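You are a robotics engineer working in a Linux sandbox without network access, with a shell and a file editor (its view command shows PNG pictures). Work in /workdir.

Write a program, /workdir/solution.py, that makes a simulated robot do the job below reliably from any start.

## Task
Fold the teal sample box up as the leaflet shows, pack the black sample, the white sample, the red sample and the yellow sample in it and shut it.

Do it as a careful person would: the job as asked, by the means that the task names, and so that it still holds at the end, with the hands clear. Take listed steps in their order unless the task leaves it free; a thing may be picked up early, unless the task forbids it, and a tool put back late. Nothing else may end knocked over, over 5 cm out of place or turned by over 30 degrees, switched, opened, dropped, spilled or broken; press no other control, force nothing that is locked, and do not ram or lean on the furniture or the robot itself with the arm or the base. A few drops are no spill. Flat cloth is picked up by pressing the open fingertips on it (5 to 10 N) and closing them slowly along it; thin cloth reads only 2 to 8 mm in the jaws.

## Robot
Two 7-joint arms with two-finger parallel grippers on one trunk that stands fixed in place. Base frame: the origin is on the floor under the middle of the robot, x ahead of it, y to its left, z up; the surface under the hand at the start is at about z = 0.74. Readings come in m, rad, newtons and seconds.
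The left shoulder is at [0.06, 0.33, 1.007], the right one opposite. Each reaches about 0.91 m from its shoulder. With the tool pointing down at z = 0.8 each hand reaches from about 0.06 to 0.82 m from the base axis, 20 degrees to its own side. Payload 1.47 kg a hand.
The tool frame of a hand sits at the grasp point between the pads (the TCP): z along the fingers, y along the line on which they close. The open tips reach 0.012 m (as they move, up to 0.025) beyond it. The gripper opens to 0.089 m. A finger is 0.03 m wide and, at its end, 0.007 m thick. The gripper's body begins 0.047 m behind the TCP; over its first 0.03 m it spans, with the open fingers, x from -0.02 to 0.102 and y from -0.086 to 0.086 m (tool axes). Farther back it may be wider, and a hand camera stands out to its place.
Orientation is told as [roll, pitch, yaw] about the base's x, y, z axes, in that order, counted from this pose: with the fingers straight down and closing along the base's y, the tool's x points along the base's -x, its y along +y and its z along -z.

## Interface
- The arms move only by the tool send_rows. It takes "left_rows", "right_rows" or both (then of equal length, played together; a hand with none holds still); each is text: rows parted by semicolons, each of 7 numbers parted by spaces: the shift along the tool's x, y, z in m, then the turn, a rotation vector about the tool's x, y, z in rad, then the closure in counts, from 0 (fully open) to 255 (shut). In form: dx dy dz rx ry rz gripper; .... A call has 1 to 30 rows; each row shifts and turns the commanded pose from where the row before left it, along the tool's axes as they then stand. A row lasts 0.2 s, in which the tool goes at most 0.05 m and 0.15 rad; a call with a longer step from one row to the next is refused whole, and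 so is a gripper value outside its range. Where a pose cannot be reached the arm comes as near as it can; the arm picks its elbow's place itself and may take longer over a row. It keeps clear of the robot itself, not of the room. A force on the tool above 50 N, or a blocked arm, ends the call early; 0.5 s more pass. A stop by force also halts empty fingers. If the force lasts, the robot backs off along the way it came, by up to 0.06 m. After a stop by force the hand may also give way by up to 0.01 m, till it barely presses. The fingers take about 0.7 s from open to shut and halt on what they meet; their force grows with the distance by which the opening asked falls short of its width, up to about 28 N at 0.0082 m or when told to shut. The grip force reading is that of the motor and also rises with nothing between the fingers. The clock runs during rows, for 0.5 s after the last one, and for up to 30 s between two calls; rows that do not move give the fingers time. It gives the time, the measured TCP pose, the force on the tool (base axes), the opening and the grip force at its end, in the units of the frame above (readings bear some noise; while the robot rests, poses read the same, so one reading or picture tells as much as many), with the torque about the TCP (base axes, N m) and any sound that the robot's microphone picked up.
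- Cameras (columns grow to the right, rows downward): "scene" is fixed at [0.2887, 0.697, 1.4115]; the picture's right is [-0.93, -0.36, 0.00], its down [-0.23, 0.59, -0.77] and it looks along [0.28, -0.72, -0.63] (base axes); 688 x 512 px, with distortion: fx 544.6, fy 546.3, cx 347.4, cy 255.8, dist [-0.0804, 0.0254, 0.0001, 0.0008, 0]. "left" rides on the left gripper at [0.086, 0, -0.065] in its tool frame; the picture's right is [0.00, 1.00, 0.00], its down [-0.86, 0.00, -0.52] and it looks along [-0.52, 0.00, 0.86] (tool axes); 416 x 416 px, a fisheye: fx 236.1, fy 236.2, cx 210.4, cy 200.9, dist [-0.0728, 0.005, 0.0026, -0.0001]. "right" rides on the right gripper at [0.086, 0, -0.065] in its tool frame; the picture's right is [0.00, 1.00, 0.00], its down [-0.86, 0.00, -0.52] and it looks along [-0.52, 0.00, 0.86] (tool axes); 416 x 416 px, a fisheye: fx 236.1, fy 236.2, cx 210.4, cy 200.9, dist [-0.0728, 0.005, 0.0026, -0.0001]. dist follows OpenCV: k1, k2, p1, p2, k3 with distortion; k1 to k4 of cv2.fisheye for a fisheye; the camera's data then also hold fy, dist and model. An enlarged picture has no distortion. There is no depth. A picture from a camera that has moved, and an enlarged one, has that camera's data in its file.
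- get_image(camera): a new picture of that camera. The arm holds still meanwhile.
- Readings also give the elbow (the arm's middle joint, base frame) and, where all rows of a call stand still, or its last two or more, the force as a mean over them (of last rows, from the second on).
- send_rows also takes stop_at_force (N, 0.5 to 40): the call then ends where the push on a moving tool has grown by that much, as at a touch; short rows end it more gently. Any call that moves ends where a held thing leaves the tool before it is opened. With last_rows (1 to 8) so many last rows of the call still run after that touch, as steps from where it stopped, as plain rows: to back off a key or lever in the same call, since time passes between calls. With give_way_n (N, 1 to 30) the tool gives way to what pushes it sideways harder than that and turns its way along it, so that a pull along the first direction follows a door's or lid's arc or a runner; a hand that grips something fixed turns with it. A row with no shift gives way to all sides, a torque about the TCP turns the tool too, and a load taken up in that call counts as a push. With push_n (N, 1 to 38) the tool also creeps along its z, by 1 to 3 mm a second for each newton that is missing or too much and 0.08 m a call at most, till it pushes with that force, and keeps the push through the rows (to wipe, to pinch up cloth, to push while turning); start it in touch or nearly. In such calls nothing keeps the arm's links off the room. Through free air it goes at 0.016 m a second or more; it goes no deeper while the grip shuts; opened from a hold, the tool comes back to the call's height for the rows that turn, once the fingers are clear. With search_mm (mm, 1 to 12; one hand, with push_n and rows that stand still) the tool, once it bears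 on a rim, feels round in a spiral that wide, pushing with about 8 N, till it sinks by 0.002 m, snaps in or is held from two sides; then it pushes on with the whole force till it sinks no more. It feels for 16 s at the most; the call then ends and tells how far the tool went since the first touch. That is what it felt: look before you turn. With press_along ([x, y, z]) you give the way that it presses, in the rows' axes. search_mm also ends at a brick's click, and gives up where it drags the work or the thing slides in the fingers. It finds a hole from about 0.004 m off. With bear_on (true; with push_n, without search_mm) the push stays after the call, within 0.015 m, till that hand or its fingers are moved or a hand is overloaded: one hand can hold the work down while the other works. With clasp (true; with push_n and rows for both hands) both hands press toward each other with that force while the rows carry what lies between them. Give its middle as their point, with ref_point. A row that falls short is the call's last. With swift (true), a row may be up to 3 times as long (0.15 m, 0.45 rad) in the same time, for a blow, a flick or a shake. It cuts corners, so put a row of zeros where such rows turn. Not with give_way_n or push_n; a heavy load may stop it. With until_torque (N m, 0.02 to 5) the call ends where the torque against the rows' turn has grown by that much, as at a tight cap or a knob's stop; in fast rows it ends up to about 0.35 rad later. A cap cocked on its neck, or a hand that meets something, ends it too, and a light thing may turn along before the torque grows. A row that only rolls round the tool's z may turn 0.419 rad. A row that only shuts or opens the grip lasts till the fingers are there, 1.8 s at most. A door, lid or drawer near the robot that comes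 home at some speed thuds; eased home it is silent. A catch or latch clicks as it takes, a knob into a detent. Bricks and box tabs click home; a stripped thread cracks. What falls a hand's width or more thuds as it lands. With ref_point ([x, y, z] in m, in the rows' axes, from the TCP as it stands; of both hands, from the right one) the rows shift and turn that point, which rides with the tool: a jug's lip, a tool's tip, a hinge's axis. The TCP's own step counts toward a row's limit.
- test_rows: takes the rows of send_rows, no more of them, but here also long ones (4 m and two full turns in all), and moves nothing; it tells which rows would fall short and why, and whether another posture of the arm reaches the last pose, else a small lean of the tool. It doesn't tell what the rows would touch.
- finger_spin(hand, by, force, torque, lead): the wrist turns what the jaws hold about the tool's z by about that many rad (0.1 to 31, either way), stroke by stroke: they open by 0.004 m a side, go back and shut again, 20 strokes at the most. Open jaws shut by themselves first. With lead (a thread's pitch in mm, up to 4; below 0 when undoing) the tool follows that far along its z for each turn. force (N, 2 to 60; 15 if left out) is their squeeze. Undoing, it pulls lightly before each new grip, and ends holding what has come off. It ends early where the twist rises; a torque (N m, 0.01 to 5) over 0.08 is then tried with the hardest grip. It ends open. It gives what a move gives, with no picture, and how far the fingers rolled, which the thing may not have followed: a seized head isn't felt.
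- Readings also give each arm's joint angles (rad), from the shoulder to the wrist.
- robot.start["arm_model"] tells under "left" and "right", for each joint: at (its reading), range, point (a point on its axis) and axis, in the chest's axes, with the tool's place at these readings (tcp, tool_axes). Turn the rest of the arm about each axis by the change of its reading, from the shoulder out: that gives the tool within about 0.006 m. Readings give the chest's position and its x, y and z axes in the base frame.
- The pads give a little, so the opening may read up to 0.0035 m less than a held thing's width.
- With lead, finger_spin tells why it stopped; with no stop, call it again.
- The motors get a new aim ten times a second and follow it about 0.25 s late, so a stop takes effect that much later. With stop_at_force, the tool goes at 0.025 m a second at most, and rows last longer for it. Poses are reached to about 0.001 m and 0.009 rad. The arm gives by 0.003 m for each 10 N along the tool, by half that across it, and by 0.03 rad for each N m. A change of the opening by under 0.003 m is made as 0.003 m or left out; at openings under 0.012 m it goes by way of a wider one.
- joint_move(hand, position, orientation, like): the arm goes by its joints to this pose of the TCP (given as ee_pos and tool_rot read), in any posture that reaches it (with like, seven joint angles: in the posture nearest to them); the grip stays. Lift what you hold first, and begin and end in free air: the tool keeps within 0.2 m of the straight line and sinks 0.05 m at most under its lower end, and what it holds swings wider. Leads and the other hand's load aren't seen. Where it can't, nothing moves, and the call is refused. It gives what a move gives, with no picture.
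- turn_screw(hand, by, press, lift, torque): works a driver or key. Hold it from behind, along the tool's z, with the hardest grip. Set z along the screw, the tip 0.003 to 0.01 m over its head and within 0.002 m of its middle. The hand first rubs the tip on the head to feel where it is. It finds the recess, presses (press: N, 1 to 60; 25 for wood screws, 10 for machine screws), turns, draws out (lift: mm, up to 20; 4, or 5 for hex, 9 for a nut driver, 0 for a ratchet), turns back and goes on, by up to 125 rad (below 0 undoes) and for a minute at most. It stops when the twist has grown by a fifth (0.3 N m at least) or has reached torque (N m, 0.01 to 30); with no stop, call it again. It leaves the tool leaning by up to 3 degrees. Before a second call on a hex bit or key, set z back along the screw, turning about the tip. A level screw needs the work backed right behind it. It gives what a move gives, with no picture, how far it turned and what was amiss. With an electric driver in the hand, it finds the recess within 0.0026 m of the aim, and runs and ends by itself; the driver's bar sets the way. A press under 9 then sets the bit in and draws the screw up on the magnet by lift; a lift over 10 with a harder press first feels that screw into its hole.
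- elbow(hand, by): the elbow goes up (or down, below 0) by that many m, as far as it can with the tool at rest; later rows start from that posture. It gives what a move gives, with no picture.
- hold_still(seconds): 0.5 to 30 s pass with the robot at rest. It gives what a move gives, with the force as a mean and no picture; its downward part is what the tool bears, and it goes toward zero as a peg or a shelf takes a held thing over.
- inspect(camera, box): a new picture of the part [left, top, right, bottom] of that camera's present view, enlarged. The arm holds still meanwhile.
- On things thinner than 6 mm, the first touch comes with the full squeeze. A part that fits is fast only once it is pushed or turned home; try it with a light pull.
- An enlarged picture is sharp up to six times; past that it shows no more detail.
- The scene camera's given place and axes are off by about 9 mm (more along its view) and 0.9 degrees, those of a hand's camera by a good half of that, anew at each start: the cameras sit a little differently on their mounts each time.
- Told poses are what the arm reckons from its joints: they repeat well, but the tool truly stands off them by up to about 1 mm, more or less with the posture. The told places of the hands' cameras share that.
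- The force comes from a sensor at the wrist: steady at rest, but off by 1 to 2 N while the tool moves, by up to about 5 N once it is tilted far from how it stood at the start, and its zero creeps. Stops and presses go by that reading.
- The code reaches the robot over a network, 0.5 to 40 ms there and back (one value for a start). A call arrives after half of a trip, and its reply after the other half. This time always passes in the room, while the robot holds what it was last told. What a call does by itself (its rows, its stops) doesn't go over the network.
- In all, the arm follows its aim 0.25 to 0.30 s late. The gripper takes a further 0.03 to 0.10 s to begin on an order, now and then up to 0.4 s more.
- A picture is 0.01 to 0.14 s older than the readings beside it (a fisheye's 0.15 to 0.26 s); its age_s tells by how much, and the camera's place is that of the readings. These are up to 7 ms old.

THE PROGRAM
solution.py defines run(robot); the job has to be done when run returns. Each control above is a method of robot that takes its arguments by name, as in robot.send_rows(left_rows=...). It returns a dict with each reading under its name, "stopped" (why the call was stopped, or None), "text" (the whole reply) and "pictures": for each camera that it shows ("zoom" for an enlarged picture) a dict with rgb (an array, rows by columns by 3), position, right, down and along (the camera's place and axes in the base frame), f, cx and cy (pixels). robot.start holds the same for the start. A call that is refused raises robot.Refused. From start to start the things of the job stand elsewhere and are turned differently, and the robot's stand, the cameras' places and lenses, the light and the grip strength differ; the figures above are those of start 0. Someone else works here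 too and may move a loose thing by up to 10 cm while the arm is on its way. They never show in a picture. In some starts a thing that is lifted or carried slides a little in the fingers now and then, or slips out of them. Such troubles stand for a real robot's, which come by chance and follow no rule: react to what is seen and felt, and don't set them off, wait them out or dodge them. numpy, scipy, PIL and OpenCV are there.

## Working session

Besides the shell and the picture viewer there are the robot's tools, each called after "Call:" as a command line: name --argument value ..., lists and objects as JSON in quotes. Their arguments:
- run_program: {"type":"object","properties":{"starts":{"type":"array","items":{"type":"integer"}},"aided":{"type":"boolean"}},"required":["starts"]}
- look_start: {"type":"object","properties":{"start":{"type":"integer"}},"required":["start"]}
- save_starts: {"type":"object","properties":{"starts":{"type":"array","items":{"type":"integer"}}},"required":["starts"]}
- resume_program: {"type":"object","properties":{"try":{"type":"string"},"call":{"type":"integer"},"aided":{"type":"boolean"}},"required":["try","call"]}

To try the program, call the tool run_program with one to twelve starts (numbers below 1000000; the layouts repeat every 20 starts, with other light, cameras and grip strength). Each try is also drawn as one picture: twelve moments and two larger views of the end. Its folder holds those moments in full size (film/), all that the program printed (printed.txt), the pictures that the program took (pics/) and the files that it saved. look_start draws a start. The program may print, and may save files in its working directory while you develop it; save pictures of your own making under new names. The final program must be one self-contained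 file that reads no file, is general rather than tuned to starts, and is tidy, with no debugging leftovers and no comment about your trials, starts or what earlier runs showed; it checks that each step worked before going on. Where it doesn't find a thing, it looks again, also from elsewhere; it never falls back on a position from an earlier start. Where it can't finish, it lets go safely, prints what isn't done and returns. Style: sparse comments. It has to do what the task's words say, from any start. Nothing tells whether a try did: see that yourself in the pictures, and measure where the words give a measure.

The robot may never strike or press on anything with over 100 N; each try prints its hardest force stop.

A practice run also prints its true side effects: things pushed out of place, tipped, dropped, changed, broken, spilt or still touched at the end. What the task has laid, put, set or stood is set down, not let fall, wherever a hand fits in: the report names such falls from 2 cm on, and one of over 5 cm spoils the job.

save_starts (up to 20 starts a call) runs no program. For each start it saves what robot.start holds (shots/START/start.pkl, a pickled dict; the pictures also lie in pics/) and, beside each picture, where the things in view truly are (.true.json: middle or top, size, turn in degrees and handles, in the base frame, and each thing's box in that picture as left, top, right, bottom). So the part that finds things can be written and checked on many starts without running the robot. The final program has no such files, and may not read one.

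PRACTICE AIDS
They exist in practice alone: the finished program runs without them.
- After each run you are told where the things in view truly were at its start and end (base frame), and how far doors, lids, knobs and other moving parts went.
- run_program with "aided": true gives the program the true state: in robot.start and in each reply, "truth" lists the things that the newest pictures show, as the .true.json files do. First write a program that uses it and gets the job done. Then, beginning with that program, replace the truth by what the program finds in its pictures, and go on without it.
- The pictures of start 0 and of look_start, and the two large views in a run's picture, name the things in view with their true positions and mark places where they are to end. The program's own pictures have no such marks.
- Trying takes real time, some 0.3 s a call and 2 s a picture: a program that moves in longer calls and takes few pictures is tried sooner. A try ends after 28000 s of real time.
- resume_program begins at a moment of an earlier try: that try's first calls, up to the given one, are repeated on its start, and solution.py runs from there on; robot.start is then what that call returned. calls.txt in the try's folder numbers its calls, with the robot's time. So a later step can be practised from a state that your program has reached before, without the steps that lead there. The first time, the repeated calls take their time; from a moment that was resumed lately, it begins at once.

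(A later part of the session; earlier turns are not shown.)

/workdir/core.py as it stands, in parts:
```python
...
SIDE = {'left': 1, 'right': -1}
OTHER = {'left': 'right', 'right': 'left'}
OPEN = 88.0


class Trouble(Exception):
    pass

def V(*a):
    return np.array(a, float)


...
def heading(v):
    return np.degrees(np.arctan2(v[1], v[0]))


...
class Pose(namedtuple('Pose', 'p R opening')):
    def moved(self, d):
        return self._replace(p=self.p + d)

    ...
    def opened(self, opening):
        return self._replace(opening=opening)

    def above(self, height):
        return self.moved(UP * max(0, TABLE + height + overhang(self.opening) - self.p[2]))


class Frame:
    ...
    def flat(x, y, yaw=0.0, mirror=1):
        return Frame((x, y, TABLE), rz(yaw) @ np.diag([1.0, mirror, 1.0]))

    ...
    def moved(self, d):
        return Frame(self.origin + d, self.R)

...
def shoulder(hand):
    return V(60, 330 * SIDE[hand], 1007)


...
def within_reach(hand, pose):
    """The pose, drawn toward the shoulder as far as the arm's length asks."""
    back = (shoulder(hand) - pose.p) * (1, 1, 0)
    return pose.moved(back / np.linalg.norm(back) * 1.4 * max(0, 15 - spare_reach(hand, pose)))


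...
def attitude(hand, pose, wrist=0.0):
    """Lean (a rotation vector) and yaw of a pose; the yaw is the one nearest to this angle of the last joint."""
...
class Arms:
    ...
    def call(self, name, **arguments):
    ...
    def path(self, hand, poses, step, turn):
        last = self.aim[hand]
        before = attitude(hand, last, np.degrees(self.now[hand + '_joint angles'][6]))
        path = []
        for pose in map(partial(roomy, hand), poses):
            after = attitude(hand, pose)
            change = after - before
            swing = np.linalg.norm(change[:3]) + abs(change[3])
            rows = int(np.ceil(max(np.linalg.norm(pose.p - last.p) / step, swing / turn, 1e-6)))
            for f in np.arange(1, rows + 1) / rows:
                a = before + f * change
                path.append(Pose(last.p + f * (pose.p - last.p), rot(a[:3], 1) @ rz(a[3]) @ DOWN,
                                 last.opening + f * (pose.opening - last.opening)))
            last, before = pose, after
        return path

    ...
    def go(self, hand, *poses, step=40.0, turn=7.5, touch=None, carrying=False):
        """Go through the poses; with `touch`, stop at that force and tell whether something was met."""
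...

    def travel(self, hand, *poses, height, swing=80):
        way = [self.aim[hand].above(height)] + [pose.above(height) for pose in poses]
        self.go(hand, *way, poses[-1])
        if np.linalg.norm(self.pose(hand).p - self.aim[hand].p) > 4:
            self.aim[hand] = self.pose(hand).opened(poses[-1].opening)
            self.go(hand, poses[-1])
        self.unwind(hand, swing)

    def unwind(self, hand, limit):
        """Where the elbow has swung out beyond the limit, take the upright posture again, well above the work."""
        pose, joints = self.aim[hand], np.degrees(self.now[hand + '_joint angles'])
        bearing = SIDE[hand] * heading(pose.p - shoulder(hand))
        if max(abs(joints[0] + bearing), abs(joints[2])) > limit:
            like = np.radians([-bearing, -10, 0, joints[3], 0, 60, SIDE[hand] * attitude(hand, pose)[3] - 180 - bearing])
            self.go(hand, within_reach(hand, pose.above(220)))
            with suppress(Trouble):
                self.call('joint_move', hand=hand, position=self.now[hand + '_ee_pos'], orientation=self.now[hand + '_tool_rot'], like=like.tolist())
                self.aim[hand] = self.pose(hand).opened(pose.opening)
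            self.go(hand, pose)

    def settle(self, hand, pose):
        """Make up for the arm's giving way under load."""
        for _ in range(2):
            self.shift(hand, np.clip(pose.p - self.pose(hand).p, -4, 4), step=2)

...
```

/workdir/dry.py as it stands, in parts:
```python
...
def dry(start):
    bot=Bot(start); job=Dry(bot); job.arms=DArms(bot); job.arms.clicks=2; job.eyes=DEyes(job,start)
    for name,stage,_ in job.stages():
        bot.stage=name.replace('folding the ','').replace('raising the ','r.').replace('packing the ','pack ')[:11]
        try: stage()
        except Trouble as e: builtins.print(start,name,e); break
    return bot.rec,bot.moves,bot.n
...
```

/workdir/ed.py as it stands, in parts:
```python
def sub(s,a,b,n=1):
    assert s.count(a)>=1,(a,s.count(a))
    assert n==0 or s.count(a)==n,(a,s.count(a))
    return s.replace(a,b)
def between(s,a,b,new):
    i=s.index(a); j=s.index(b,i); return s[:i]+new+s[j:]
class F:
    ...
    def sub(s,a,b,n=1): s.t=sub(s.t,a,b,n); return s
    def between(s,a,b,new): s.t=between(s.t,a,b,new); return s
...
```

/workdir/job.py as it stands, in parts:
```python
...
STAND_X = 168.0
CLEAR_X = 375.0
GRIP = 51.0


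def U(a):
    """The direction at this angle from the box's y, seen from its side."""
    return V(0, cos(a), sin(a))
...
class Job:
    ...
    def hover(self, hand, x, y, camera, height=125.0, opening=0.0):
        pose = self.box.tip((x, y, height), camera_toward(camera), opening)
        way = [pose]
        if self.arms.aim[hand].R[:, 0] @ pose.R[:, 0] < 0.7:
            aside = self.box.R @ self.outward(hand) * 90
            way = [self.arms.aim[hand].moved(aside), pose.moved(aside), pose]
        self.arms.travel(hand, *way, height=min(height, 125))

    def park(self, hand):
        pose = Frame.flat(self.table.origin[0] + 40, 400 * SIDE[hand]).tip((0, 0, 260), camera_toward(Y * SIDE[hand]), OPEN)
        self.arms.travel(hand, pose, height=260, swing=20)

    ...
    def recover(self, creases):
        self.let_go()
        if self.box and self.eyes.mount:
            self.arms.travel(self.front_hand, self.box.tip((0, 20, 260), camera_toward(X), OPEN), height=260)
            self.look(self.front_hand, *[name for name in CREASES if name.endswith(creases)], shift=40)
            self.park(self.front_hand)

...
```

```bash
cd /workdir; cat ik.py; cat dry.py; cat tr.py; cat mk.py; cat probe1.py; cat ed.py
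```

```text
import pickle,numpy as np
exec(open('core.py').read())
S0=pickle.load(open('shots/0/start.pkl','rb')); AM=S0['arm_model']
def rod(a,t):
    K=np.array([[0,-a[2],a[1]],[a[2],0,-a[0]],[-a[1],a[0],0]]); return np.eye(3)+np.sin(t)*K+(1-np.cos(t))*K@K
M={h:dict(at=np.array(m['at']),pt=np.array(m['point'])+[0,0,1.007],ax=np.array(m['axis'])/np.linalg.norm(m['axis'],axis=1)[:,None],tcp=np.array(m['tcp'])+[0,0,1.007],R=np.array(m['tool_axes']).T,rng=np.array(m['range'])) for h,m in AM.items()}
def fk(h,q):
    m=M[h]; R=np.eye(3); t=np.zeros(3); P=[];A=[]
    for k in range(7):
        P.append(R@m['pt'][k]+t); A.append(R@m['ax'][k]); Rk=rod(m['ax'][k],q[k]-m['at'][k]); t=t+R@(m['pt'][k]-Rk@m['pt'][k]); R=R@Rk
    return R@m['tcp']+t,R@m['R'],np.array(P),np.array(A)
def solve(h,q,pose,W=np.ones(7),bias=None,it=8):
    for i in range(it):
        p,R,P,A=fk(h,q); e=np.r_[pose.p/1000-p,Rotation.from_matrix(pose.R@R.T).as_rotvec()]
        if i and np.abs(e).max()<1e-4: break
        J=np.r_[np.cross(A,p-P).T,A.T]; Ji=W[:,None]*J.T@np.linalg.inv(J*W@J.T+1e-6*np.eye(6)); dq=Ji@e
        if bias is not None and i==0: dq+=(np.eye(7)-Ji@J)@bias(q)
        q=np.clip(q+dq*min(1,.3/np.abs(dq).max()),*M[h]['rng'].T)
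    return q
def follow(h,q,path,**k):
    out=[]
    for p in path: q=solve(h,q,p,**k); out.append(q)
    return out
def mkpath(h,q,poses,step=20,turn=3.75):
    A=Arms.__new__(Arms); p,R,_,_=fk(h,q); A.aim={h:Pose(p*1000,R,0)}; A.now={h+'_joint angles':q}
    return A.path(h,poses,step,turn)
if __name__=='__main__':
    B=Frame.flat(433.8,-128.6,4.0); hov=B.tip((-110,295,125),camera_toward(X))
    q=np.radians([7,9,13,120,-3,51,-156]); p,R,_,_=fk('left',q); print(p); a=B.R@Y*90
    q=follow('left',q,mkpath('left',q,[Pose(p*1000,R,0).moved(a),hov.moved(a),hov]))[-1]; print(np.round(np.degrees(q)),'real [-5 -36 40 156 27 57 18]')
    src=open('job.py').read(); exec(src[src.index('def U('):src.index('class Job')])
    low=pusher(B,V(-82,230,1.5),-X,41,0,20,11,-14,-1)
    for q0,real in (([-5,-36,40,156,27,57,18],'-1 -25 70 168 15 15 58 / 14 3 36 160 -74 18 125'),([8,-31,27,156,17,53,25],'-1 -24 69 168 13 16 60 / 8 2 41 161 -72 19 124')):
        q=np.radians(q0); q=follow('left',q,mkpath('left',q,[low.moved(45*UP)]))[-1]; q2=follow('left',q,mkpath('left',q,[low],3))[-1]; print(np.round(np.degrees(q)),np.round(np.degrees(q2)),real)
"""offline dry run of the whole job with a least-motion IK: elbow envelope per stage"""
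import sys,json,glob,os,builtins
from ik import *
import ik
exec(''.join(l for p in (os.environ.get('CORE','core.py'),'card.py','sight.py',os.environ.get('JOB','job.py')) for l in open(p) if 'self.note(' not in l))
def truth(start):
    T={}
    for f in glob.glob(f'shots/{start}/pics/*.true.json'):
        for t in (lambda d:d if isinstance(d,list) else d.get('things',d))(json.load(open(f))): T[t['name']]=t
    return T
EDGE={12:250,6:300,11:300,14:300,16:300}
class Bot:
    Refused=KeyError
    def __init__(s,start):
        S=pickle.load(open(f'shots/{start}/start.pkl','rb')); s.q={h:np.array(S[h+'_joint angles']) for h in SIDE}; s.w=dict.fromkeys(SIDE,OPEN); s.rec=[]; s.stage=''; s.n=0; s.moves=[]
        s.cmd={h:(lambda f:Pose(f[0]*1000,f[1],0))(fk(h,s.q[h])) for h in SIDE}; s.start=s.reply()
    def reply(s):
        r={'stopped':None,'text':''}; s.n+=1
        for h in SIDE:
            c=s.cmd[h]; r.update({h+'_ee_pos':(c.p/1000).tolist(),h+'_tool_rot':Rotation.from_matrix(c.R@DOWN).as_euler('xyz').tolist(),h+'_ft_force':[0,0,0],h+'_grip_width':(60 if abs(s.w[h]-GRIP)<.4 and s.stage.startswith('pack') else s.w[h])/1000,h+'_joint angles':s.q[h].tolist(),h+'_elbow':fk(h,s.q[h])[2][3].tolist()})
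        return r
    def log(s,h):
        p,R,P,_=fk(h,s.q[h]); s.rec.append((s.stage,h,P[3]*1000,np.degrees(s.q[h]),p*1000,np.linalg.norm(p*1000-s.cmd[h].p),s.n))
    def send_rows(s,**k):
        for h in SIDE:
            for row in k.get(h+'_rows','').split(';'):
                if not row: continue
                v=np.array(row.split(),float); c=s.cmd[h]; s.w[h]=max(88.9-.351*v[6],0); n=2 if np.linalg.norm(v[:3])>.02 or np.linalg.norm(v[3:6])>.07 else 1
                for f in np.arange(1,n+1)/n:
                    s.cmd[h]=Pose(c.p+c.R@v[:3]*1000*f,c.R@Rotation.from_rotvec(v[3:6]*f).as_matrix(),0); s.q[h]=solve(h,s.q[h],s.cmd[h])
                s.log(h)
        return s.reply()
    def hold_still(s,seconds): return s.reply()
    def joint_move(s,hand,position,orientation,like):
        old=s.q[hand]; s.q[hand]=solve(hand,np.array(like),s.cmd[hand],it=40); dev=max(np.linalg.norm(fk(hand,old+f*(s.q[hand]-old))[0]*1000-s.cmd[hand].p) for f in (.25,.5,.75))
        s.moves.append((s.stage,hand,np.round(np.degrees(old)[:3]).astype(int),np.round(np.degrees(s.q[hand])[:3]).astype(int),int(dev),int(s.cmd[hand].p[2]-TABLE))); s.log(hand); return s.reply()
class DArms(Arms):
    def press(s,hand,pose,n): s.feel(hand,pose); return 0
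    def keep_pressing(s,*a): pass
    def settle(s,*a): pass
    def rub(s,hand,pose,r): s.go(hand,pose,step=8)
class DEyes:
    mount={h:np.zeros(6) for h in SIDE}
    def __init__(s,job,start):
        s.job=job; T=s.T=truth(start); b=T['teal sample box']; yaw=b['yaw']; s.box=Frame.flat(b['centre'][0]*1000,b['centre'][1]*1000,wrap(yaw,180),1 if cos(yaw)>0 else -1)
        s.edge=EDGES[start]
    def view(s,h): return type('V',(),dict(hand=h,mounted=lambda *a:None))()
    def find_blank(s,v): return s.box
    def find_edge(s,*a): return Frame.flat(s.edge,0)
    def calibrate(s,v,box,a): return box
    def sample(s,n): t=s.T[n+' sample']; return Frame(V(*t['centre'])*1000+9*UP,rz(t['yaw']))
    def find_sample(s,v,n,*a): return s.sample(n)
    def lying_sample(s,*a): return None
class Dry(Job):
    def look(s,*a,**k): pass
    def spot_samples(s,v): return {n:Frame(s.eyes.sample(n).origin,np.eye(3)) for n in SLOTS},set(SLOTS)
EDGES=json.load(open('edges.json')); EDGES={int(k):v for k,v in EDGES.items()}
def dry(start):
    bot=Bot(start); job=Dry(bot); job.arms=DArms(bot); job.arms.clicks=2; job.eyes=DEyes(job,start)
    for name,stage,_ in job.stages():
        bot.stage=name.replace('folding the ','').replace('raising the ','r.').replace('packing the ','pack ')[:11]
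        try: stage()
        except Trouble as e: builtins.print(start,name,e); break
    return bot.rec,bot.moves,bot.n
def show(start):
    rec,moves,n=dry(start); f=lambda r:'%s %s'%(r[1][0],r[0])
    rec=[r for r in rec if r[6]>3]
    a=min(rec,key=lambda r:r[2][0]); b=max(rec,key=lambda r:abs(r[2][1])); c=max(rec,key=lambda r:r[3][2]); d=min(rec,key=lambda r:r[3][2]); e=max(rec,key=lambda r:r[5])
    back={}
    for r in rec:
        if r[2][0]<-85: back[f(r)]=min(back.get(f(r),0),int(r[2][0]))
    return '%2d e%d n%d jm%d dev%d | x%d | y%d %s | j3 %d %s, %d %s | miss%d | %s'%(start,EDGES[start],n,len(moves),max([m[4] for m in moves if m[5]<200]+[0]),a[2][0],abs(b[2][1]),f(b),c[3][2],f(c),d[3][2],f(d),e[5],' '.join('%s:%d'%kv for kv in back.items()))
if __name__=='__main__':
    from multiprocessing import Pool
    with Pool(2) as P:
        for o in P.imap(show,[int(a) for a in sys.argv[1:]] or range(20)): print(o)
from dry import *
from elb2 import upright_x
start=int(sys.argv[1]); lim=float(sys.argv[2]); rec,moves,n=dry(start)
calls={}
for r in rec: calls.setdefault((r[6],r[1]),[]).append(r)
for h in SIDE:
    ks=[k for k in sorted(calls) if k[1]==h]; bad={i for i,k in enumerate(ks) if min(r[2][0] for r in calls[k])<lim or max(abs(r[2][1]) for r in calls[k])>560}
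    for i,k in enumerate(ks):
        if i in bad or i+1 in bad:
            R=calls[k]; r=R[-1]; p,Rm,_,_=fk(h,np.radians(r[3]))
            print('%s%s %d %-11s rows%2d tcp%s q%s x%d min%d u%d y%d'%('*' if i in bad else ' ',h[0],k[0],r[0],len(R),np.round(r[4]).astype(int).tolist(),np.round(r[3][:6]).astype(int).tolist(),r[2][0],min(x[2][0] for x in R),upright_x(h,Pose(p*1000,Rm,0)),abs(r[2][1])))
import sys,pickle,os
# mk.py truth|dev [last] [run call stage]
a=sys.argv[1:]; parts={'truth':['core','devtruth','job','dev'],'dev':['core','card','sight','job','dev'],'final':['core','card','sight','job','main']}[a[0]]
s=''.join(open(p+'.py').read() for p in parts)
if a[0]!='final':
    if os.environ.get('EXP'): s+=open(os.environ['EXP']).read()
    s+='LAST = %s\n'%(a[1] if len(a)>1 else 99)
    s+='RESUME = %r\n'%((int(a[3]),int(a[4]),pickle.load(open(a[2]+'/dump.pkl','rb'))['states'][int(a[3])]),) if len(a)>2 else 'RESUME = None\n'
else: s=''.join(l for l in s.splitlines(True) if 'self.note(' not in l)
open('solution.py','w').write(s); compile(s,'s','exec')

def run(robot):
    job = Dev(robot); call = job.arms.call
    def J(h='left'): return np.round(np.degrees(job.arms.now[h + '_joint angles'])).astype(int), np.round(job.arms.pose(h).p), np.round(V(*job.arms.now[h + '_elbow']) * 1000)
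    def logged(name, **k):
        r = call(name, **k); N[0] += 1
        builtins.print(N[0], name, *J(), [l[:230] for l in r['text'].split('\n') if name != 'get_image' and l.strip() and not l.startswith(('left_', 'right_', 'chest', 'time', 'left joints allow', 'right joints allow', 'stops so far')) and 'as much as was asked' not in l])
        return r
    job.arms.call = logged
    builtins.print(*J(), *J('right'))
def sub(s,a,b,n=1):
    assert s.count(a)>=1,(a,s.count(a))
    assert n==0 or s.count(a)==n,(a,s.count(a))
    return s.replace(a,b)
def between(s,a,b,new):
    i=s.index(a); j=s.index(b,i); return s[:i]+new+s[j:]
class F:
    def __init__(s,p): s.p=p; s.t=open(p).read()
    def sub(s,a,b,n=1): s.t=sub(s.t,a,b,n); return s
    def between(s,a,b,new): s.t=between(s.t,a,b,new); return s
    def __enter__(s): return s
    def __exit__(s,e,*a):
        if not e: open(s.p,'w').write(s.t)
```

```bash
cd /workdir; cat elb2.py; time python3 dry.py
```

```text
from elb import *
exec(open('core.py').read())
def upright_x(h,pose):
    w=pose.p-269*pose.R[:,2]-shoulder(h); z=pose.R[:,2]; r=w-(w@z)*z; w=w-76*r/np.linalg.norm(r)
    d=np.linalg.norm(w); e=np.degrees(np.arcsin(w[2]/d)); a=np.degrees(np.arccos(np.clip((297.7**2+d*d-351**2)/(2*297.7*d),-1,1)))
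    return 60+297.7*cos(e+a)*cos(heading(w))
if __name__=='__main__':
  for r in sys.argv[1:]:
    d=pickle.load(open('runs/'+r+'/dump.pkl','rb')); J=d['joints']
    st=sorted((n,p['stage']) for n,p in d['pics'].items())
    def stage(n): return next((s for k,s in st if k>=n),'end').replace('folding the ','').replace('raising the ','r.')[:12]
    print('==',r)
    for h in SIDE:
        last=None; grp=[]
        for n in sorted(J):
            if n not in d['truths']: continue
            p=Pose(*d['truths'][n][1][h]); x=elbow(h,J[n][h])[0]; u=upright_x(h,p)
            if last is not None and np.linalg.norm(p.p-last)<3: continue
            last=p.p
            if x<-85 or u<-70: grp.append('%d %s x%d u%d j3=%d (%d,%d,%d)'%(n,stage(n),x,u,J[n][h][2],*p.p))
        print(h,len(grp),'; '.join(grp[:22]))
 0 e350 n339 jm8 dev0 | x-179 | y445 l r.back wall | j3 118 l sides, -81 l r.back wall | miss0 | r sides:-134 r front ears:-149 l r.back wall:-92 l wings:-179 l r.lid:-151
 1 e400 n326 jm5 dev0 | x-151 | y408 l pack white  | j3 127 l back ears, -30 r r.lid | miss0 | l wings:-151 l r.lid:-85
 2 e350 n329 jm6 dev0 | x-179 | y457 l r.back wall | j3 128 l sides, -114 l r.back wall | miss0 | r sides:-109 r front ears:-108 l r.back wall:-93 l wings:-179 l r.lid:-152
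 3 e400 n333 jm7 dev0 | x-151 | y433 l pack white  | j3 136 r laying the , -33 l laying the  | miss0 | r sides:-88 l wings:-151 l r.lid:-85
 4 e400 n332 jm6 dev0 | x-151 | y398 l pack white  | j3 126 l back ears, -35 r laying the  | miss0 | r sides:-99 l wings:-151 l r.lid:-87
 5 e400 n326 jm4 dev0 | x-156 | y402 l pack white  | j3 116 l wings, -28 l r.back wall | miss0 | r sides:-122 r front ears:-103 l wings:-156 l r.lid:-87
 6 e350 n344 jm9 dev0 | x-179 | y461 l front ears | j3 133 l front ears, -135 l rolling the | miss0 | l sides:-159 l front ears:-170 r r.back wall:-93 r wings:-179 r r.lid:-151
 7 e400 n329 jm6 dev0 | x-152 | y410 l pack white  | j3 116 l wings, -41 r laying the  | miss0 | r sides:-90 l wings:-152 l r.lid:-90
 8 e400 n326 jm4 dev0 | x-176 | y417 r front ears | j3 104 l wings, -24 r pack red sa | miss0 | r sides:-172 r front ears:-131 l wings:-176 l r.lid:-99
 9 e400 n331 jm5 dev0 | x-151 | y385 l pack white  | j3 117 r wings, -26 l pack black  | miss0 | l sides:-95 r wings:-151 r r.lid:-85
10 e350 n334 jm6 dev0 | x-166 | y443 l r.back wall | j3 107 l wings, -62 l r.back wall | miss0 | r sides:-149 r front ears:-157 l wings:-166 l r.lid:-145
11 e300 n388 jm5 dev0 | x-138 | y548 l r.lid | j3 87 r sides, -111 l r.lid | miss0 | r laying the :-90 l laying the :-86 l sides:-92 r sides:-134 r front ears:-126 r r.front wal:-138 l r.front wal:-85 l r.back wall:-136 r r.back wall:-88 l flap:-135 l wings:-135 l r.lid:-117 r r.lid:-88
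12 e250 n423 jm9 dev0 | x-168 | y576 l r.lid | j3 84 l wings, -117 l r.lid | miss0 | l laying the :-128 r laying the :-134 l sides:-133 r sides:-161 r front ears:-138 l r.front wal:-139 r r.front wal:-143 l creasing it:-138 r creasing it:-133 l r.back wall:-141 r r.back wall:-139 l flap:-131 l wings:-168 r wings:-121 l r.lid:-149 r r.lid:-139 l pack black :-118 l pack white :-120 r pack red sa:-126 r pack yellow:-134 r shutting th:-119 l shutting th:-126
13 e400 n336 jm7 dev0 | x-152 | y418 l pack white  | j3 134 r laying the , -54 l laying the  | miss0 | r sides:-96 l wings:-152 l r.lid:-90
14 e300 n401 jm8 dev0 | x-139 | y548 l r.lid | j3 112 l back ears, -111 l r.lid | miss0 | r laying the :-91 l sides:-92 r sides:-134 r front ears:-122 r r.front wal:-139 l back ears:-97 l r.back wall:-139 r r.back wall:-88 l flap:-136 l wings:-135 l r.lid:-117 r r.lid:-87 r pack yellow:-85
15 e350 n337 jm7 dev0 | x-179 | y445 l r.back wall | j3 126 l sides, -81 l r.back wall | miss0 | r sides:-134 r front ears:-149 l r.back wall:-92 l wings:-179 l r.lid:-151
16 e300 n387 jm5 dev0 | x-139 | y548 l r.lid | j3 112 l back ears, -111 l r.lid | miss0 | r laying the :-89 l sides:-92 r sides:-134 r front ears:-122 r r.front wal:-139 l back ears:-97 l r.back wall:-139 r r.back wall:-88 l flap:-136 l wings:-135 l r.lid:-117 r r.lid:-87
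17 e300 n394 jm6 dev0 | x-139 | y546 l r.lid | j3 126 l back ears, -108 l r.back wall | miss0 | r laying the :-90 l sides:-92 r sides:-137 r front ears:-133 r r.front wal:-137 l back ears:-107 r r.back wall:-89 l r.back wall:-126 l flap:-131 l wings:-139 l r.lid:-123 r r.lid:-89
18 e400 n332 jm6 dev0 | x-152 | y419 l pack white  | j3 116 l wings, -38 r laying the  | miss0 | r sides:-97 l wings:-152 l r.lid:-90
19 e350 n336 jm7 dev0 | x-179 | y445 l r.back wall | j3 105 l wings, -81 l r.back wall | miss0 | r sides:-134 r front ears:-149 l r.back wall:-92 l wings:-179 l r.lid:-151
real	0m34.530s
user	1m7.579s
sys	0m0.154s
```

```bash
cd /workdir; python3 tr.py 7 -70
```

```text
 l 202 wings       rows 6 tcp[537, 178, 889] q[-5, 12, 24, 117, -6, 52] x168 min168 u153 y318
*l 203 wings       rows30 tcp[317, 208, 889] q[-16, -41, 41, 158, 30, 59] x-86 min-90 u-49 y253
*l 204 wings       rows 2 tcp[317, 178, 889] q[-15, -39, 45, 155, 31, 59] x-80 min-80 u-29 y254
*l 205 wings       rows 4 tcp[272, 112, 792] q[-7, -34, 81, 169, 53, 18] x-90 min-106 u34 y260
*l 206 wings       rows 9 tcp[272, 112, 747] q[-38, -20, 113, 168, 52, -1] x-6 min-82 u70 y216
 l 208 wings       rows 1 tcp[359, 113, 776] q[-53, -20, 102, 155, 40, 16] x33 min33 u84 y209
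*l 210 wings       rows17 tcp[300, 112, 831] q[-6, -41, 70, 166, 47, 28] x-110 min-110 u15 y262
*l 211 wings       rows 6 tcp[317, 178, 889] q[-14, -38, 44, 156, 30, 58] x-78 min-152 u-29 y258
*l 216 r.lid       rows21 tcp[427, 123, 889] q[-6, -4, 35, 134, 3, 49] x86 min-90 u82 y302
 r 57 sides       rows 6 tcp[541, -161, 889] q[16, 12, 4, 115, -1, 53] x169 min169 u160 y295
*r 58 sides       rows30 tcp[321, -189, 889] q[4, -31, 24, 157, 16, 53] x-53 min-73 u-34 y316
 r 65 sides       rows17 tcp[294, -94, 836] q[8, -28, 51, 166, 12, 22] x-51 min-51 u24 y305
*r 66 sides       rows 6 tcp[321, -159, 889] q[10, -27, 23, 155, 13, 52] x-33 min-90 u-14 y325
 r 67 front ears  rows21 tcp[431, -155, 885] q[-14, -6, 39, 137, 5, 48] x76 min-69 u75 y300
*r 68 front ears  rows 5 tcp[264, -182, 825] q[5, -35, 37, 169, 30, 44] x-77 min-77 u-39 y311
*r 69 front ears  rows 9 tcp[264, -182, 780] q[3, -22, 42, 171, 31, 29] x-17 min-72 u0 y299
```

```bash
cd /workdir; python3 - <<'E'
from ed import *
with F('core.py') as f:
    f.between("    def unwind(self, hand, limit):","    def settle(",'''    def joints(self, hand):
        return np.degrees(self.now[hand + '_joint angles'])

    def repose(self, hand, like):
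        """Take the posture nearest to these joint angles, the tool ending where it is."""
        with suppress(Trouble):
            self.call('joint_move', hand=hand, position=self.now[hand + '_ee_pos'], orientation=self.now[hand + '_tool_rot'], like=np.radians(like).tolist())
            self.aim[hand] = self.pose(hand).opened(self.aim[hand].opening)

    def unwind(self, hand, limit):
        """Where the elbow has swung out beyond the limit, take the upright posture again, well above the work."""
        pose, joints = self.aim[hand], self.joints(hand)
        bearing = SIDE[hand] * heading(pose.p - shoulder(hand))
        if max(abs(joints[0] + bearing), abs(joints[2])) > limit:
            self.go(hand, within_reach(hand, pose.above(220)))
            self.repose(hand, [-bearing, -10, 0, joints[3], 0, 60, SIDE[hand] * attitude(hand, pose)[3] - 180 - bearing])
            self.go(hand, pose)

    def elbow_out(self, hand, roll):
        """Turn the upper arm outward to this roll, in steps so small that the tool stays in place."""
        for _ in range(6):
            excess = self.joints(hand)[2] - roll
            if excess < 8:
                return
            self.repose(hand, self.joints(hand) + min(excess, 25) * V(1, 0, -1, 0, 0, 0, 0))

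''')
    f.sub("before = attitude(hand, last, np.degrees(self.now[hand + '_joint angles'][6]))","before = attitude(hand, last, self.joints(hand)[6])")
with F('job.py') as f:
    f.sub("""        self.arms.travel(hand, *way, height=min(height, 125))
""","""        if pose.p[0] < NEAR_X:
            self.arms.elbow_out(hand, ROLL0)
        self.arms.travel(hand, *way, height=min(height, 125))
        if pose.p[0] < NEAR_X:
            self.arms.elbow_out(hand, ROLL1)
""")
    f.sub("GRIP = 51.0\n","GRIP = 51.0\nNEAR_X = 370.0\nROLL0 = float(os.environ.get('R0', 0))\nROLL1 = float(os.environ.get('R1', -10))\n")
E
python3 - <<'E'
import re
s=open('/workdir/dry.py').read()
s=s.replace("return '%2d e%d n%d","inw=min((abs(r[2][1])+0.8*r[2][0],f(r)) for r in rec)\n    return 'in%d %s | '%inw+'%2d e%d n%d")
open('/workdir/dry.py','w').write(s)
E
python3 dry.py 7 8 0 6 11 12 17; cp job.py /tmp/job_try.py; JOB=/tmp/job_v3.py CORE=/tmp/core_v3.py python3 dry.py 7 8 0 6 11 12 17
```

```text
in204 r rolling the |  7 e400 n346 jm21 dev2 | x-81 | y575 l wings | j3 130 l wings, -116 l r.lid | miss0 | 
in219 r sides |  8 e400 n336 jm14 dev5 | x-83 | y459 l r.lid | j3 72 r sides, -119 l r.lid | miss0 | 
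in167 l wings |  0 e350 n351 jm18 dev2 | x-151 | y599 l r.lid | j3 118 l sides, -132 r rolling the | miss0 | r sides:-134 l r.back wall:-92 l wings:-151
in166 r wings |  6 e350 n351 jm18 dev2 | x-152 | y600 r r.lid | j3 119 r back ears, -132 l rolling the | miss0 | l sides:-143 r r.back wall:-93 r wings:-152
in166 r r.back wall | 11 e300 n417 jm24 dev2 | x-135 | y547 l r.lid | j3 81 l wings, -129 r r.back wall | miss0 | r laying the :-90 l laying the :-86 l sides:-92 r sides:-134 r r.front wal:-134 l r.front wal:-85 r r.back wall:-88 l r.back wall:-125 l flap:-102 r wings:-85 l wings:-135 l r.lid:-104 r r.lid:-89
in106 l sides | 12 e250 n460 jm36 dev2 | x-169 | y571 l wings | j3 78 l sides, -110 l r.lid | miss0 | l laying the :-128 r laying the :-134 l sides:-133 r sides:-161 l r.front wal:-139 r r.front wal:-143 l creasing it:-138 r creasing it:-133 l r.back wall:-141 r r.back wall:-137 l flap:-112 r flap:-88 l wings:-169 r wings:-115 l r.lid:-141 r r.lid:-140 l pack black :-129 l pack white :-126 r pack red sa:-126 r pack yellow:-134 r shutting th:-127 l shutting th:-106
in165 r r.back wall | 17 e300 n424 jm26 dev3 | x-137 | y547 l r.lid | j3 81 l wings, -129 r r.back wall | miss0 | r laying the :-90 l sides:-92 r sides:-137 r r.front wal:-134 r r.back wall:-88 l r.back wall:-126 l flap:-102 l wings:-135 l r.lid:-104 r r.lid:-89
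in158 l wings |  7 e400 n329 jm6 dev0 | x-152 | y410 l pack white  | j3 116 l wings, -41 r laying the  | miss0 | r sides:-90 l wings:-152 l r.lid:-90
in31 l wings |  8 e400 n326 jm4 dev0 | x-176 | y417 r front ears | j3 104 l wings, -24 r pack red sa | miss0 | r sides:-172 r front ears:-131 l wings:-176 l r.lid:-99
in167 l wings |  0 e350 n339 jm8 dev0 | x-179 | y445 l r.back wall | j3 118 l sides, -81 l r.back wall | miss0 | r sides:-134 r front ears:-149 l r.back wall:-92 l wings:-179 l r.lid:-151
in162 l front ears |  6 e350 n344 jm9 dev0 | x-179 | y461 l front ears | j3 133 l front ears, -135 l rolling the | miss0 | l sides:-159 l front ears:-170 r r.back wall:-93 r wings:-179 r r.lid:-151
in183 l flap | 11 e300 n388 jm5 dev0 | x-138 | y548 l r.lid | j3 87 r sides, -111 l r.lid | miss0 | r laying the :-90 l laying the :-86 l sides:-92 r sides:-134 r front ears:-126 r r.front wal:-138 l r.front wal:-85 l r.back wall:-136 r r.back wall:-88 l flap:-135 l wings:-135 l r.lid:-117 r r.lid:-88
in99 l pack white  | 12 e250 n423 jm9 dev0 | x-168 | y576 l r.lid | j3 84 l wings, -117 l r.lid | miss0 | l laying the :-128 r laying the :-134 l sides:-133 r sides:-161 r front ears:-138 l r.front wal:-139 r r.front wal:-143 l creasing it:-138 r creasing it:-133 l r.back wall:-141 r r.back wall:-139 l flap:-131 l wings:-168 r wings:-121 l r.lid:-149 r r.lid:-139 l pack black :-118 l pack white :-120 r pack red sa:-126 r pack yellow:-134 r shutting th:-119 l shutting th:-126
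in168 r r.front wal | 17 e300 n394 jm6 dev0 | x-139 | y546 l r.lid | j3 126 l back ears, -108 l r.back wall | miss0 | r laying the :-90 l sides:-92 r sides:-137 r front ears:-133 r r.front wal:-137 l back ears:-107 r r.back wall:-89 l r.back wall:-126 l flap:-131 l wings:-139 l r.lid:-123 r r.lid:-89
```

```bash
cd /workdir; cp /tmp/job_v3.py job.py; python3 - <<'E'
from ed import *
with F('core.py') as f:
    f.between("    def elbow_out(self, hand, roll):","    def settle(",'''    def upright(self, hand):
        """Undo the elbow's drift, in steps so small that the tool stays in place."""
        for _ in range(7):
            excess = self.joints(hand)[2] - ROLL
            if abs(excess) < BAND:
                return
            self.repose(hand, self.joints(hand) + np.clip(excess, -30, 30) * V(1, 0, -1, 0, 0, 0, 0))

''')
    f.sub("        self.unwind(hand, swing)\n","        self.upright(hand)\n        self.unwind(hand, swing)\n")
    f.sub("OPEN = 88.0\n","OPEN = 88.0\nimport os\nROLL = float(os.environ.get('R0', -8))\nBAND = float(os.environ.get('R1', 14))\n")
    f.sub("def travel(self, hand, *poses, height, swing=80)","def travel(self, hand, *poses, height)")
    f.sub("self.unwind(hand, swing)","self.unwind(hand, 80)")
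with F('job.py') as f:
    f.sub("height=260, swing=20)","height=260)")
E
python3 dry.py 7 8 0 6 11 12 17;  python3 tr.py 0 -95
```

```text
in263 l wings |  7 e400 n334 jm23 dev2 | x-75 | y442 l r.lid | j3 94 l wings, -60 l r.lid | miss0 | 
in237 r sides |  8 e400 n329 jm15 dev2 | x-99 | y424 l r.lid | j3 74 r sides, -42 l r.back wall | miss0 | r sides:-99 r front ears:-92
in191 r sides |  0 e350 n350 jm33 dev5 | x-146 | y505 l r.lid | j3 82 r sides, -110 l r.back wall | miss0 | r sides:-145 r front ears:-101 l r.back wall:-90 l wings:-146 l r.lid:-113
in200 r wings |  6 e350 n344 jm27 dev5 | x-147 | y509 r r.lid | j3 82 l sides, -110 r r.back wall | miss0 | l sides:-129 l front ears:-103 r r.back wall:-91 r wings:-147 r r.lid:-113
in200 l wings | 11 e300 n406 jm33 dev7 | x-137 | y547 l r.lid | j3 81 l wings, -109 l r.lid | miss0 | l laying the :-86 r laying the :-87 l sides:-87 r sides:-120 r front ears:-86 l r.front wal:-87 r r.front wal:-137 l r.back wall:-123 r r.back wall:-87 l flap:-104 r wings:-85 l wings:-135 l r.lid:-107 r r.lid:-88 l pack black :-86 r pack red sa:-86 r pack yellow:-85 r shutting th:-85
in135 l wings | 12 e250 n438 jm42 dev6 | x-171 | y568 r sides | j3 78 l wings, -113 l r.lid | miss0 | l laying the :-134 r laying the :-134 l sides:-135 r sides:-155 r front ears:-109 l r.front wal:-138 r r.front wal:-139 l creasing it:-134 r creasing it:-134 l r.back wall:-139 r r.back wall:-139 l flap:-112 l wings:-171 r wings:-132 l r.lid:-144 r r.lid:-138 l pack black :-135 l pack white :-133 r pack red sa:-134 r pack yellow:-134 r shutting th:-135 l shutting th:-133
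in201 l wings | 17 e300 n410 jm34 dev7 | x-137 | y547 l r.lid | j3 81 l wings, -109 l r.lid | miss0 | l laying the :-86 r laying the :-87 l sides:-87 r sides:-121 r front ears:-87 l r.front wal:-87 r r.front wal:-137 l r.back wall:-123 r r.back wall:-87 l flap:-104 r wings:-85 l wings:-135 l r.lid:-107 r r.lid:-88 l pack black :-86 r pack red sa:-86 r pack yellow:-86 r shutting th:-85
 l 222 wings       rows 6 tcp[487, 178, 889] q[28, 3, -8, 128, 0, 50] x120 min120 u112 y306
*l 223 wings       rows30 tcp[267, 238, 889] q[4, -51, 21, 168, 18, 63] x-138 min-146 u-115 y325
*l 224 wings       rows 3 tcp[267, 178, 889] q[8, -44, 29, 163, 23, 59] x-112 min-126 u-64 y327
 l 233 wings       rows 6 tcp[267, 178, 889] q[39, -39, -3, 164, -2, 55] x-50 min-72 u-64 y423
*l 238 r.lid       rows20 tcp[377, 123, 889] q[66, -13, -32, 142, -9, 49] x75 min-113 u46 y363
 r 70 sides       rows 6 tcp[487, -161, 889] q[22, 4, 0, 126, 0, 50] x126 min126 u117 y303
*r 71 sides       rows30 tcp[267, -189, 889] q[4, -47, 31, 164, 26, 61] x-124 min-145 u-74 y314
*r 72 sides       rows 2 tcp[267, -159, 889] q[4, -43, 35, 161, 27, 60] x-110 min-110 u-48 y312
 r 81 sides       rows 6 tcp[267, -159, 889] q[40, -36, -1, 162, -1, 54] x-38 min-63 u-48 y414
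*r 82 front ears  rows21 tcp[377, -155, 885] q[16, -14, 13, 146, 4, 48] x35 min-101 u32 y325
```

```bash
cd /workdir; python3 - <<'E'
from ed import *
with F('job.py') as f:
    f.sub("""            way = [self.arms.aim[hand].moved(aside), pose.moved(aside), pose]
""","""            way = [turning.moved(aside + X * max(0, TURN_X - turning.p[0])) for turning in (self.arms.aim[hand], pose)] + way
""")
    f.sub("CLEAR_X = 375.0\n","CLEAR_X = 375.0\nTURN_X = 400.0\n")
    f.sub("Frame.flat(self.table.origin[0] + 40, 400 * SIDE[hand])","Frame.flat(440, 400 * SIDE[hand])")
E
python3 dry.py
```

```text
in250 r sides |  0 e350 n341 jm26 dev5 | x-88 | y532 l r.lid | j3 84 r sides, -109 l r.back wall | miss0 | l r.back wall:-88 l wings:-85
in250 l wings |  1 e400 n329 jm18 dev1 | x-68 | y435 l r.lid | j3 95 l wings, -54 l r.lid | miss0 | 
in180 r rolling the |  2 e350 n343 jm30 dev1 | x-88 | y533 l r.lid | j3 82 r sides, -125 r rolling the | miss0 | l r.back wall:-88 l wings:-86
in250 l wings |  3 e400 n342 jm28 dev2 | x-68 | y472 r laying the  | j3 136 r laying the , -54 l r.lid | miss0 | 
in250 l wings |  4 e400 n331 jm17 dev1 | x-67 | y436 l r.lid | j3 96 r sides, -55 l r.lid | miss0 | 
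in249 l wings |  5 e400 n333 jm19 dev2 | x-78 | y436 l r.lid | j3 93 l wings, -56 l r.lid | miss0 | 
in162 l rolling the |  6 e350 n347 jm28 dev1 | x-88 | y533 r r.lid | j3 82 l sides, -125 l rolling the | miss0 | r r.back wall:-88 r wings:-86
in251 l wings |  7 e400 n329 jm18 dev2 | x-66 | y415 l r.back wall | j3 95 l wings, -44 l r.back wall | miss0 | 
in275 r sides |  8 e400 n332 jm18 dev2 | x-92 | y422 r sides | j3 73 r sides, -44 r rolling the | miss0 | r sides:-92 r front ears:-85
in250 r wings |  9 e400 n336 jm20 dev2 | x-67 | y435 r r.lid | j3 95 r wings, -54 r r.lid | miss0 | 
in254 r sides | 10 e350 n337 jm21 dev5 | x-93 | y526 l r.lid | j3 85 l wings, -109 l r.back wall | miss0 | r sides:-86 r front ears:-93
in258 l wings | 11 e300 n404 jm31 dev3 | x-136 | y548 l r.lid | j3 82 l wings, -110 l r.lid | miss0 | r r.front wal:-136 l r.back wall:-126 l flap:-108 l r.lid:-96
in258 l shutting th | 12 e250 n434 jm38 dev5 | x-111 | y546 l r.lid | j3 79 l wings, -110 l r.lid | miss0 | r front ears:-85 r r.front wal:-111 r creasing it:-92 l r.back wall:-86 l wings:-99 l shutting th:-94
in251 l wings | 13 e400 n345 jm28 dev1 | x-66 | y472 r laying the  | j3 134 r laying the , -44 l r.back wall | miss0 | 
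in258 l wings | 14 e300 n406 jm29 dev3 | x-136 | y548 l r.lid | j3 82 l wings, -110 l r.lid | miss0 | r r.front wal:-136 l r.back wall:-126 l flap:-108 l r.lid:-96
in250 r sides | 15 e350 n340 jm24 dev5 | x-88 | y532 l r.lid | j3 85 r sides, -109 l r.back wall | miss0 | l r.back wall:-88 l wings:-85
in258 l wings | 16 e300 n406 jm34 dev3 | x-136 | y548 l r.lid | j3 82 l wings, -110 l r.lid | miss0 | r r.front wal:-136 l r.back wall:-126 l flap:-108 l r.lid:-96
in258 l wings | 17 e300 n407 jm31 dev3 | x-136 | y548 l r.lid | j3 82 l wings, -110 l r.lid | miss0 | r r.front wal:-136 l r.back wall:-126 l flap:-108 l r.lid:-96
in251 l wings | 18 e400 n335 jm21 dev1 | x-66 | y415 l r.back wall | j3 96 r sides, -44 l r.back wall | miss0 | 
in158 r rolling the | 19 e350 n344 jm27 dev1 | x-88 | y532 l r.lid | j3 81 r sides, -125 r rolling the | miss0 | l r.back wall:-88 l wings:-85
```

```bash
cd /workdir; sed -i 's/max(abs(r\[2\]\[1\]) for r in calls\[k\])>560/max(abs(r[2][1]) for r in calls[k])>480 or min(r[3][2] for r in calls[k])<-70/' tr.py; python3 tr.py 19 -95; python3 tr.py 11 -100
```

```text
 l 159 r.back wall rows 2 tcp[377, 123, 889] q[46, -11, -13, 143, -3, 49] x62 min62 u46 y343
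*l 163 r.back wall rows 7 tcp[322, 226, 807] q[61, -28, -72, 167, 35, 33] x44 min32 u69 y460
*l 164 r.back wall rows14 tcp[322, 226, 737] q[97, -34, -110, 164, 39, 19] x130 min51 u159 y501
*l 165 r.back wall rows30 tcp[322, 113, 930] q[50, -38, -27, 163, 28, 38] x-13 min-16 u-57 y454
 l 232 r.lid       rows23 tcp[377, 123, 889] q[52, -12, -19, 143, -5, 49] x66 min-54 u46 y349
*l 233 r.lid       rows 7 tcp[317, 214, 807] q[64, -34, -76, 170, 24, 28] x38 min36 u63 y492
*l 234 r.lid       rows14 tcp[317, 214, 737] q[95, -40, -109, 166, 26, 13] x125 min45 u158 y525
*l 235 r.lid       rows30 tcp[317, 104, 884] q[66, -35, -42, 167, 27, 25] x36 min36 u-27 y469
 l 236 r.lid       rows27 tcp[318, -60, 927] q[84, -12, -31, 145, 42, 22] x85 min35 u48 y350
*l 238 r.lid       rows23 tcp[317, 164, 891] q[50, -43, -43, 169, 18, 36] x-22 min-22 u-48 y483
*l 239 r.lid       rows23 tcp[377, 83, 1014] q[26, -15, 10, 124, 3, 70] x33 min-70 u40 y332
*r 3 laying the  rows30 tcp[471, -368, 1070] q[47, -19, -44, 113, -13, 81] x45 min45 u47 y398
 r 101 rolling the rows 6 tcp[377, -240, 844] q[55, -20, -62, 157, 34, 42] x53 min13 u64 y421
*r 102 rolling the rows 8 tcp[377, -240, 804] q[75, -9, -80, 155, 50, 42] x100 min58 u101 y379
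*r 103 rolling the rows30 tcp[377, -147, 805] q[90, -2, -76, 154, 71, 39] x110 min99 u106 y325
*r 104 rolling the rows15 tcp[378, -131, 781] q[96, 12, -72, 151, 78, 40] x102 min102 u115 y250
*r 105 rolling the rows15 tcp[378, -123, 778] q[116, 37, -77, 141, 45, 45] x24 min24 u118 y139
*r 106 rolling the rows 3 tcp[378, -126, 776] q[115, 36, -77, 141, 46, 44] x27 min25 u117 y142
*r 107 rolling the rows 4 tcp[378, -128, 774] q[115, 34, -77, 143, 48, 42] x33 min28 u114 y151
*r 108 rolling the rows 4 tcp[378, -131, 773] q[114, 31, -77, 145, 50, 40] x40 min35 u110 y161
*r 109 rolling the rows 4 tcp[377, -134, 773] q[113, 28, -77, 146, 52, 38] x48 min42 u108 y172
*r 110 rolling the rows 1 tcp[377, -134, 773] q[113, 28, -77, 146, 52, 38] x48 min48 u108 y172
*r 111 rolling the rows 1 tcp[377, -134, 773] q[113, 28, -77, 146, 52, 38] x48 min48 u108 y172
*r 112 rolling the rows 7 tcp[377, -134, 843] q[133, 31, -102, 145, 43, 50] x1 min1 u60 y191
*r 113 rolling the rows 4 tcp[378, -131, 889] q[138, 36, -110, 141, 39, 60] x-23 min-24 u42 y188
*r 114 rolling the rows 1 tcp[378, -131, 889] q[139, 34, -111, 141, 38, 59] x-20 min-20 u42 y196
*r 115 rolling the rows 1 tcp[378, -131, 889] q[140, 33, -112, 141, 36, 58] x-18 min-18 u42 y201
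*r 116 rolling the rows 1 tcp[378, -131, 889] q[141, 32, -112, 141, 36, 58] x-17 min-17 u42 y204
*r 117 rolling the rows 1 tcp[378, -131, 889] q[141, 32, -113, 141, 35, 57] x-16 min-16 u42 y206
*r 118 rolling the rows 1 tcp[378, -131, 889] q[141, 32, -113, 141, 35, 57] x-16 min-16 u42 y207
*r 119 rolling the rows 1 tcp[378, -131, 889] q[142, 31, -113, 141, 35, 57] x-15 min-15 u42 y207
*r 120 rolling the rows 1 tcp[378, -131, 889] q[142, 31, -113, 141, 35, 57] x-15 min-15 u42 y208
*r 121 rolling the rows 3 tcp[378, -131, 984] q[146, 37, -125, 131, 31, 74] x-40 min-40 u18 y208
 l 188 r.back wall rows 1 tcp[328, 123, 889] q[48, -20, -10, 150, -4, 49] x33 min33 u13 y373
*l 192 r.back wall rows 7 tcp[273, 226, 807] q[46, -40, -71, 177, 10, 32] x-28 min-29 u21 y491
*l 193 r.back wall rows14 tcp[273, 226, 737] q[82, -39, -108, 174, 15, 14] x81 min-20 u132 y531
*l 194 r.back wall rows30 tcp[273, 119, 925] q[51, -53, -29, 173, 15, 38] x-49 min-66 u-117 y506
*l 195 r.back wall rows30 tcp[273, -69, 966] q[75, -20, -17, 148, 31, 24] x61 min-45 u19 y384
 l 196 r.back wall rows 1 tcp[273, -74, 965] q[76, -19, -17, 148, 32, 23] x63 min63 u23 y379
*l 198 r.back wall rows29 tcp[273, 196, 917] q[34, -61, -38, 174, 7, 53] x-117 min-117 u-108 y490
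*l 199 r.back wall rows22 tcp[328, 83, 1014] q[19, -24, 20, 131, 8, 72] x-14 min-126 u14 y335
 l 216 flap        rows14 tcp[272, 207, 815] q[32, -35, -18, 178, 17, 32] x-41 min-41 u-82 y411
*l 217 flap        rows 6 tcp[328, 193, 889] q[24, -28, 3, 157, 2, 51] x-23 min-108 u-30 y364
 l 289 r.lid       rows 3 tcp[328, 110, 889] q[54, -18, -14, 149, -6, 49] x44 min44 u21 y371
*l 293 r.lid       rows 7 tcp[269, 201, 806] q[53, -42, -73, 178, 9, 29] x-9 min-9 u19 y507
*l 294 r.lid       rows14 tcp[268, 201, 737] q[87, -42, -109, 176, 14, 7] x98 min-2 u134 y542
*l 295 r.lid       rows30 tcp[268, 92, 884] q[66, -45, -38, 175, 17, 22] x16 min15 u-77 y503
*l 296 r.lid       rows27 tcp[268, -73, 927] q[92, -17, -32, 151, 34, 15] x89 min17 u35 y369
*l 298 r.lid       rows23 tcp[268, 152, 891] q[46, -56, -39, 178, 9, 38] x-69 min-69 u-114 y511
*l 299 r.lid       rows23 tcp[328, 70, 1014] q[26, -21, 15, 129, 6, 71] x2 min-96 u21 y343
 r 126 r.front wal rows17 tcp[267, -256, 832] q[19, -45, -23, 178, 6, 45] x-96 min-96 u-110 y407
*r 127 r.front wal rows 6 tcp[328, -210, 914] q[23, -32, 1, 155, 1, 57] x-42 min-136 u-49 y372
 r 135 rolling the rows 3 tcp[328, -190, 920] q[44, -32, -15, 153, -9, 58] x-10 min-10 u-38 y416
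*r 136 rolling the rows 6 tcp[328, -240, 844] q[50, -40, -65, 167, 6, 38] x-12 min-28 u19 y492
*r 137 rolling the rows 8 tcp[328, -240, 804] q[63, -35, -79, 168, 9, 29] x31 min-7 u60 y496
*r 138 rolling the rows30 tcp[328, -144, 802] q[90, -36, -82, 169, 20, 11] x112 min34 u67 y496
*r 139 rolling the rows14 tcp[328, -131, 781] q[104, -27, -85, 167, 24, 6] x142 min117 u77 y441
*r 140 rolling the rows15 tcp[328, -123, 778] q[84, 2, -43, 151, -9, 33] x101 min100 u90 y286
```

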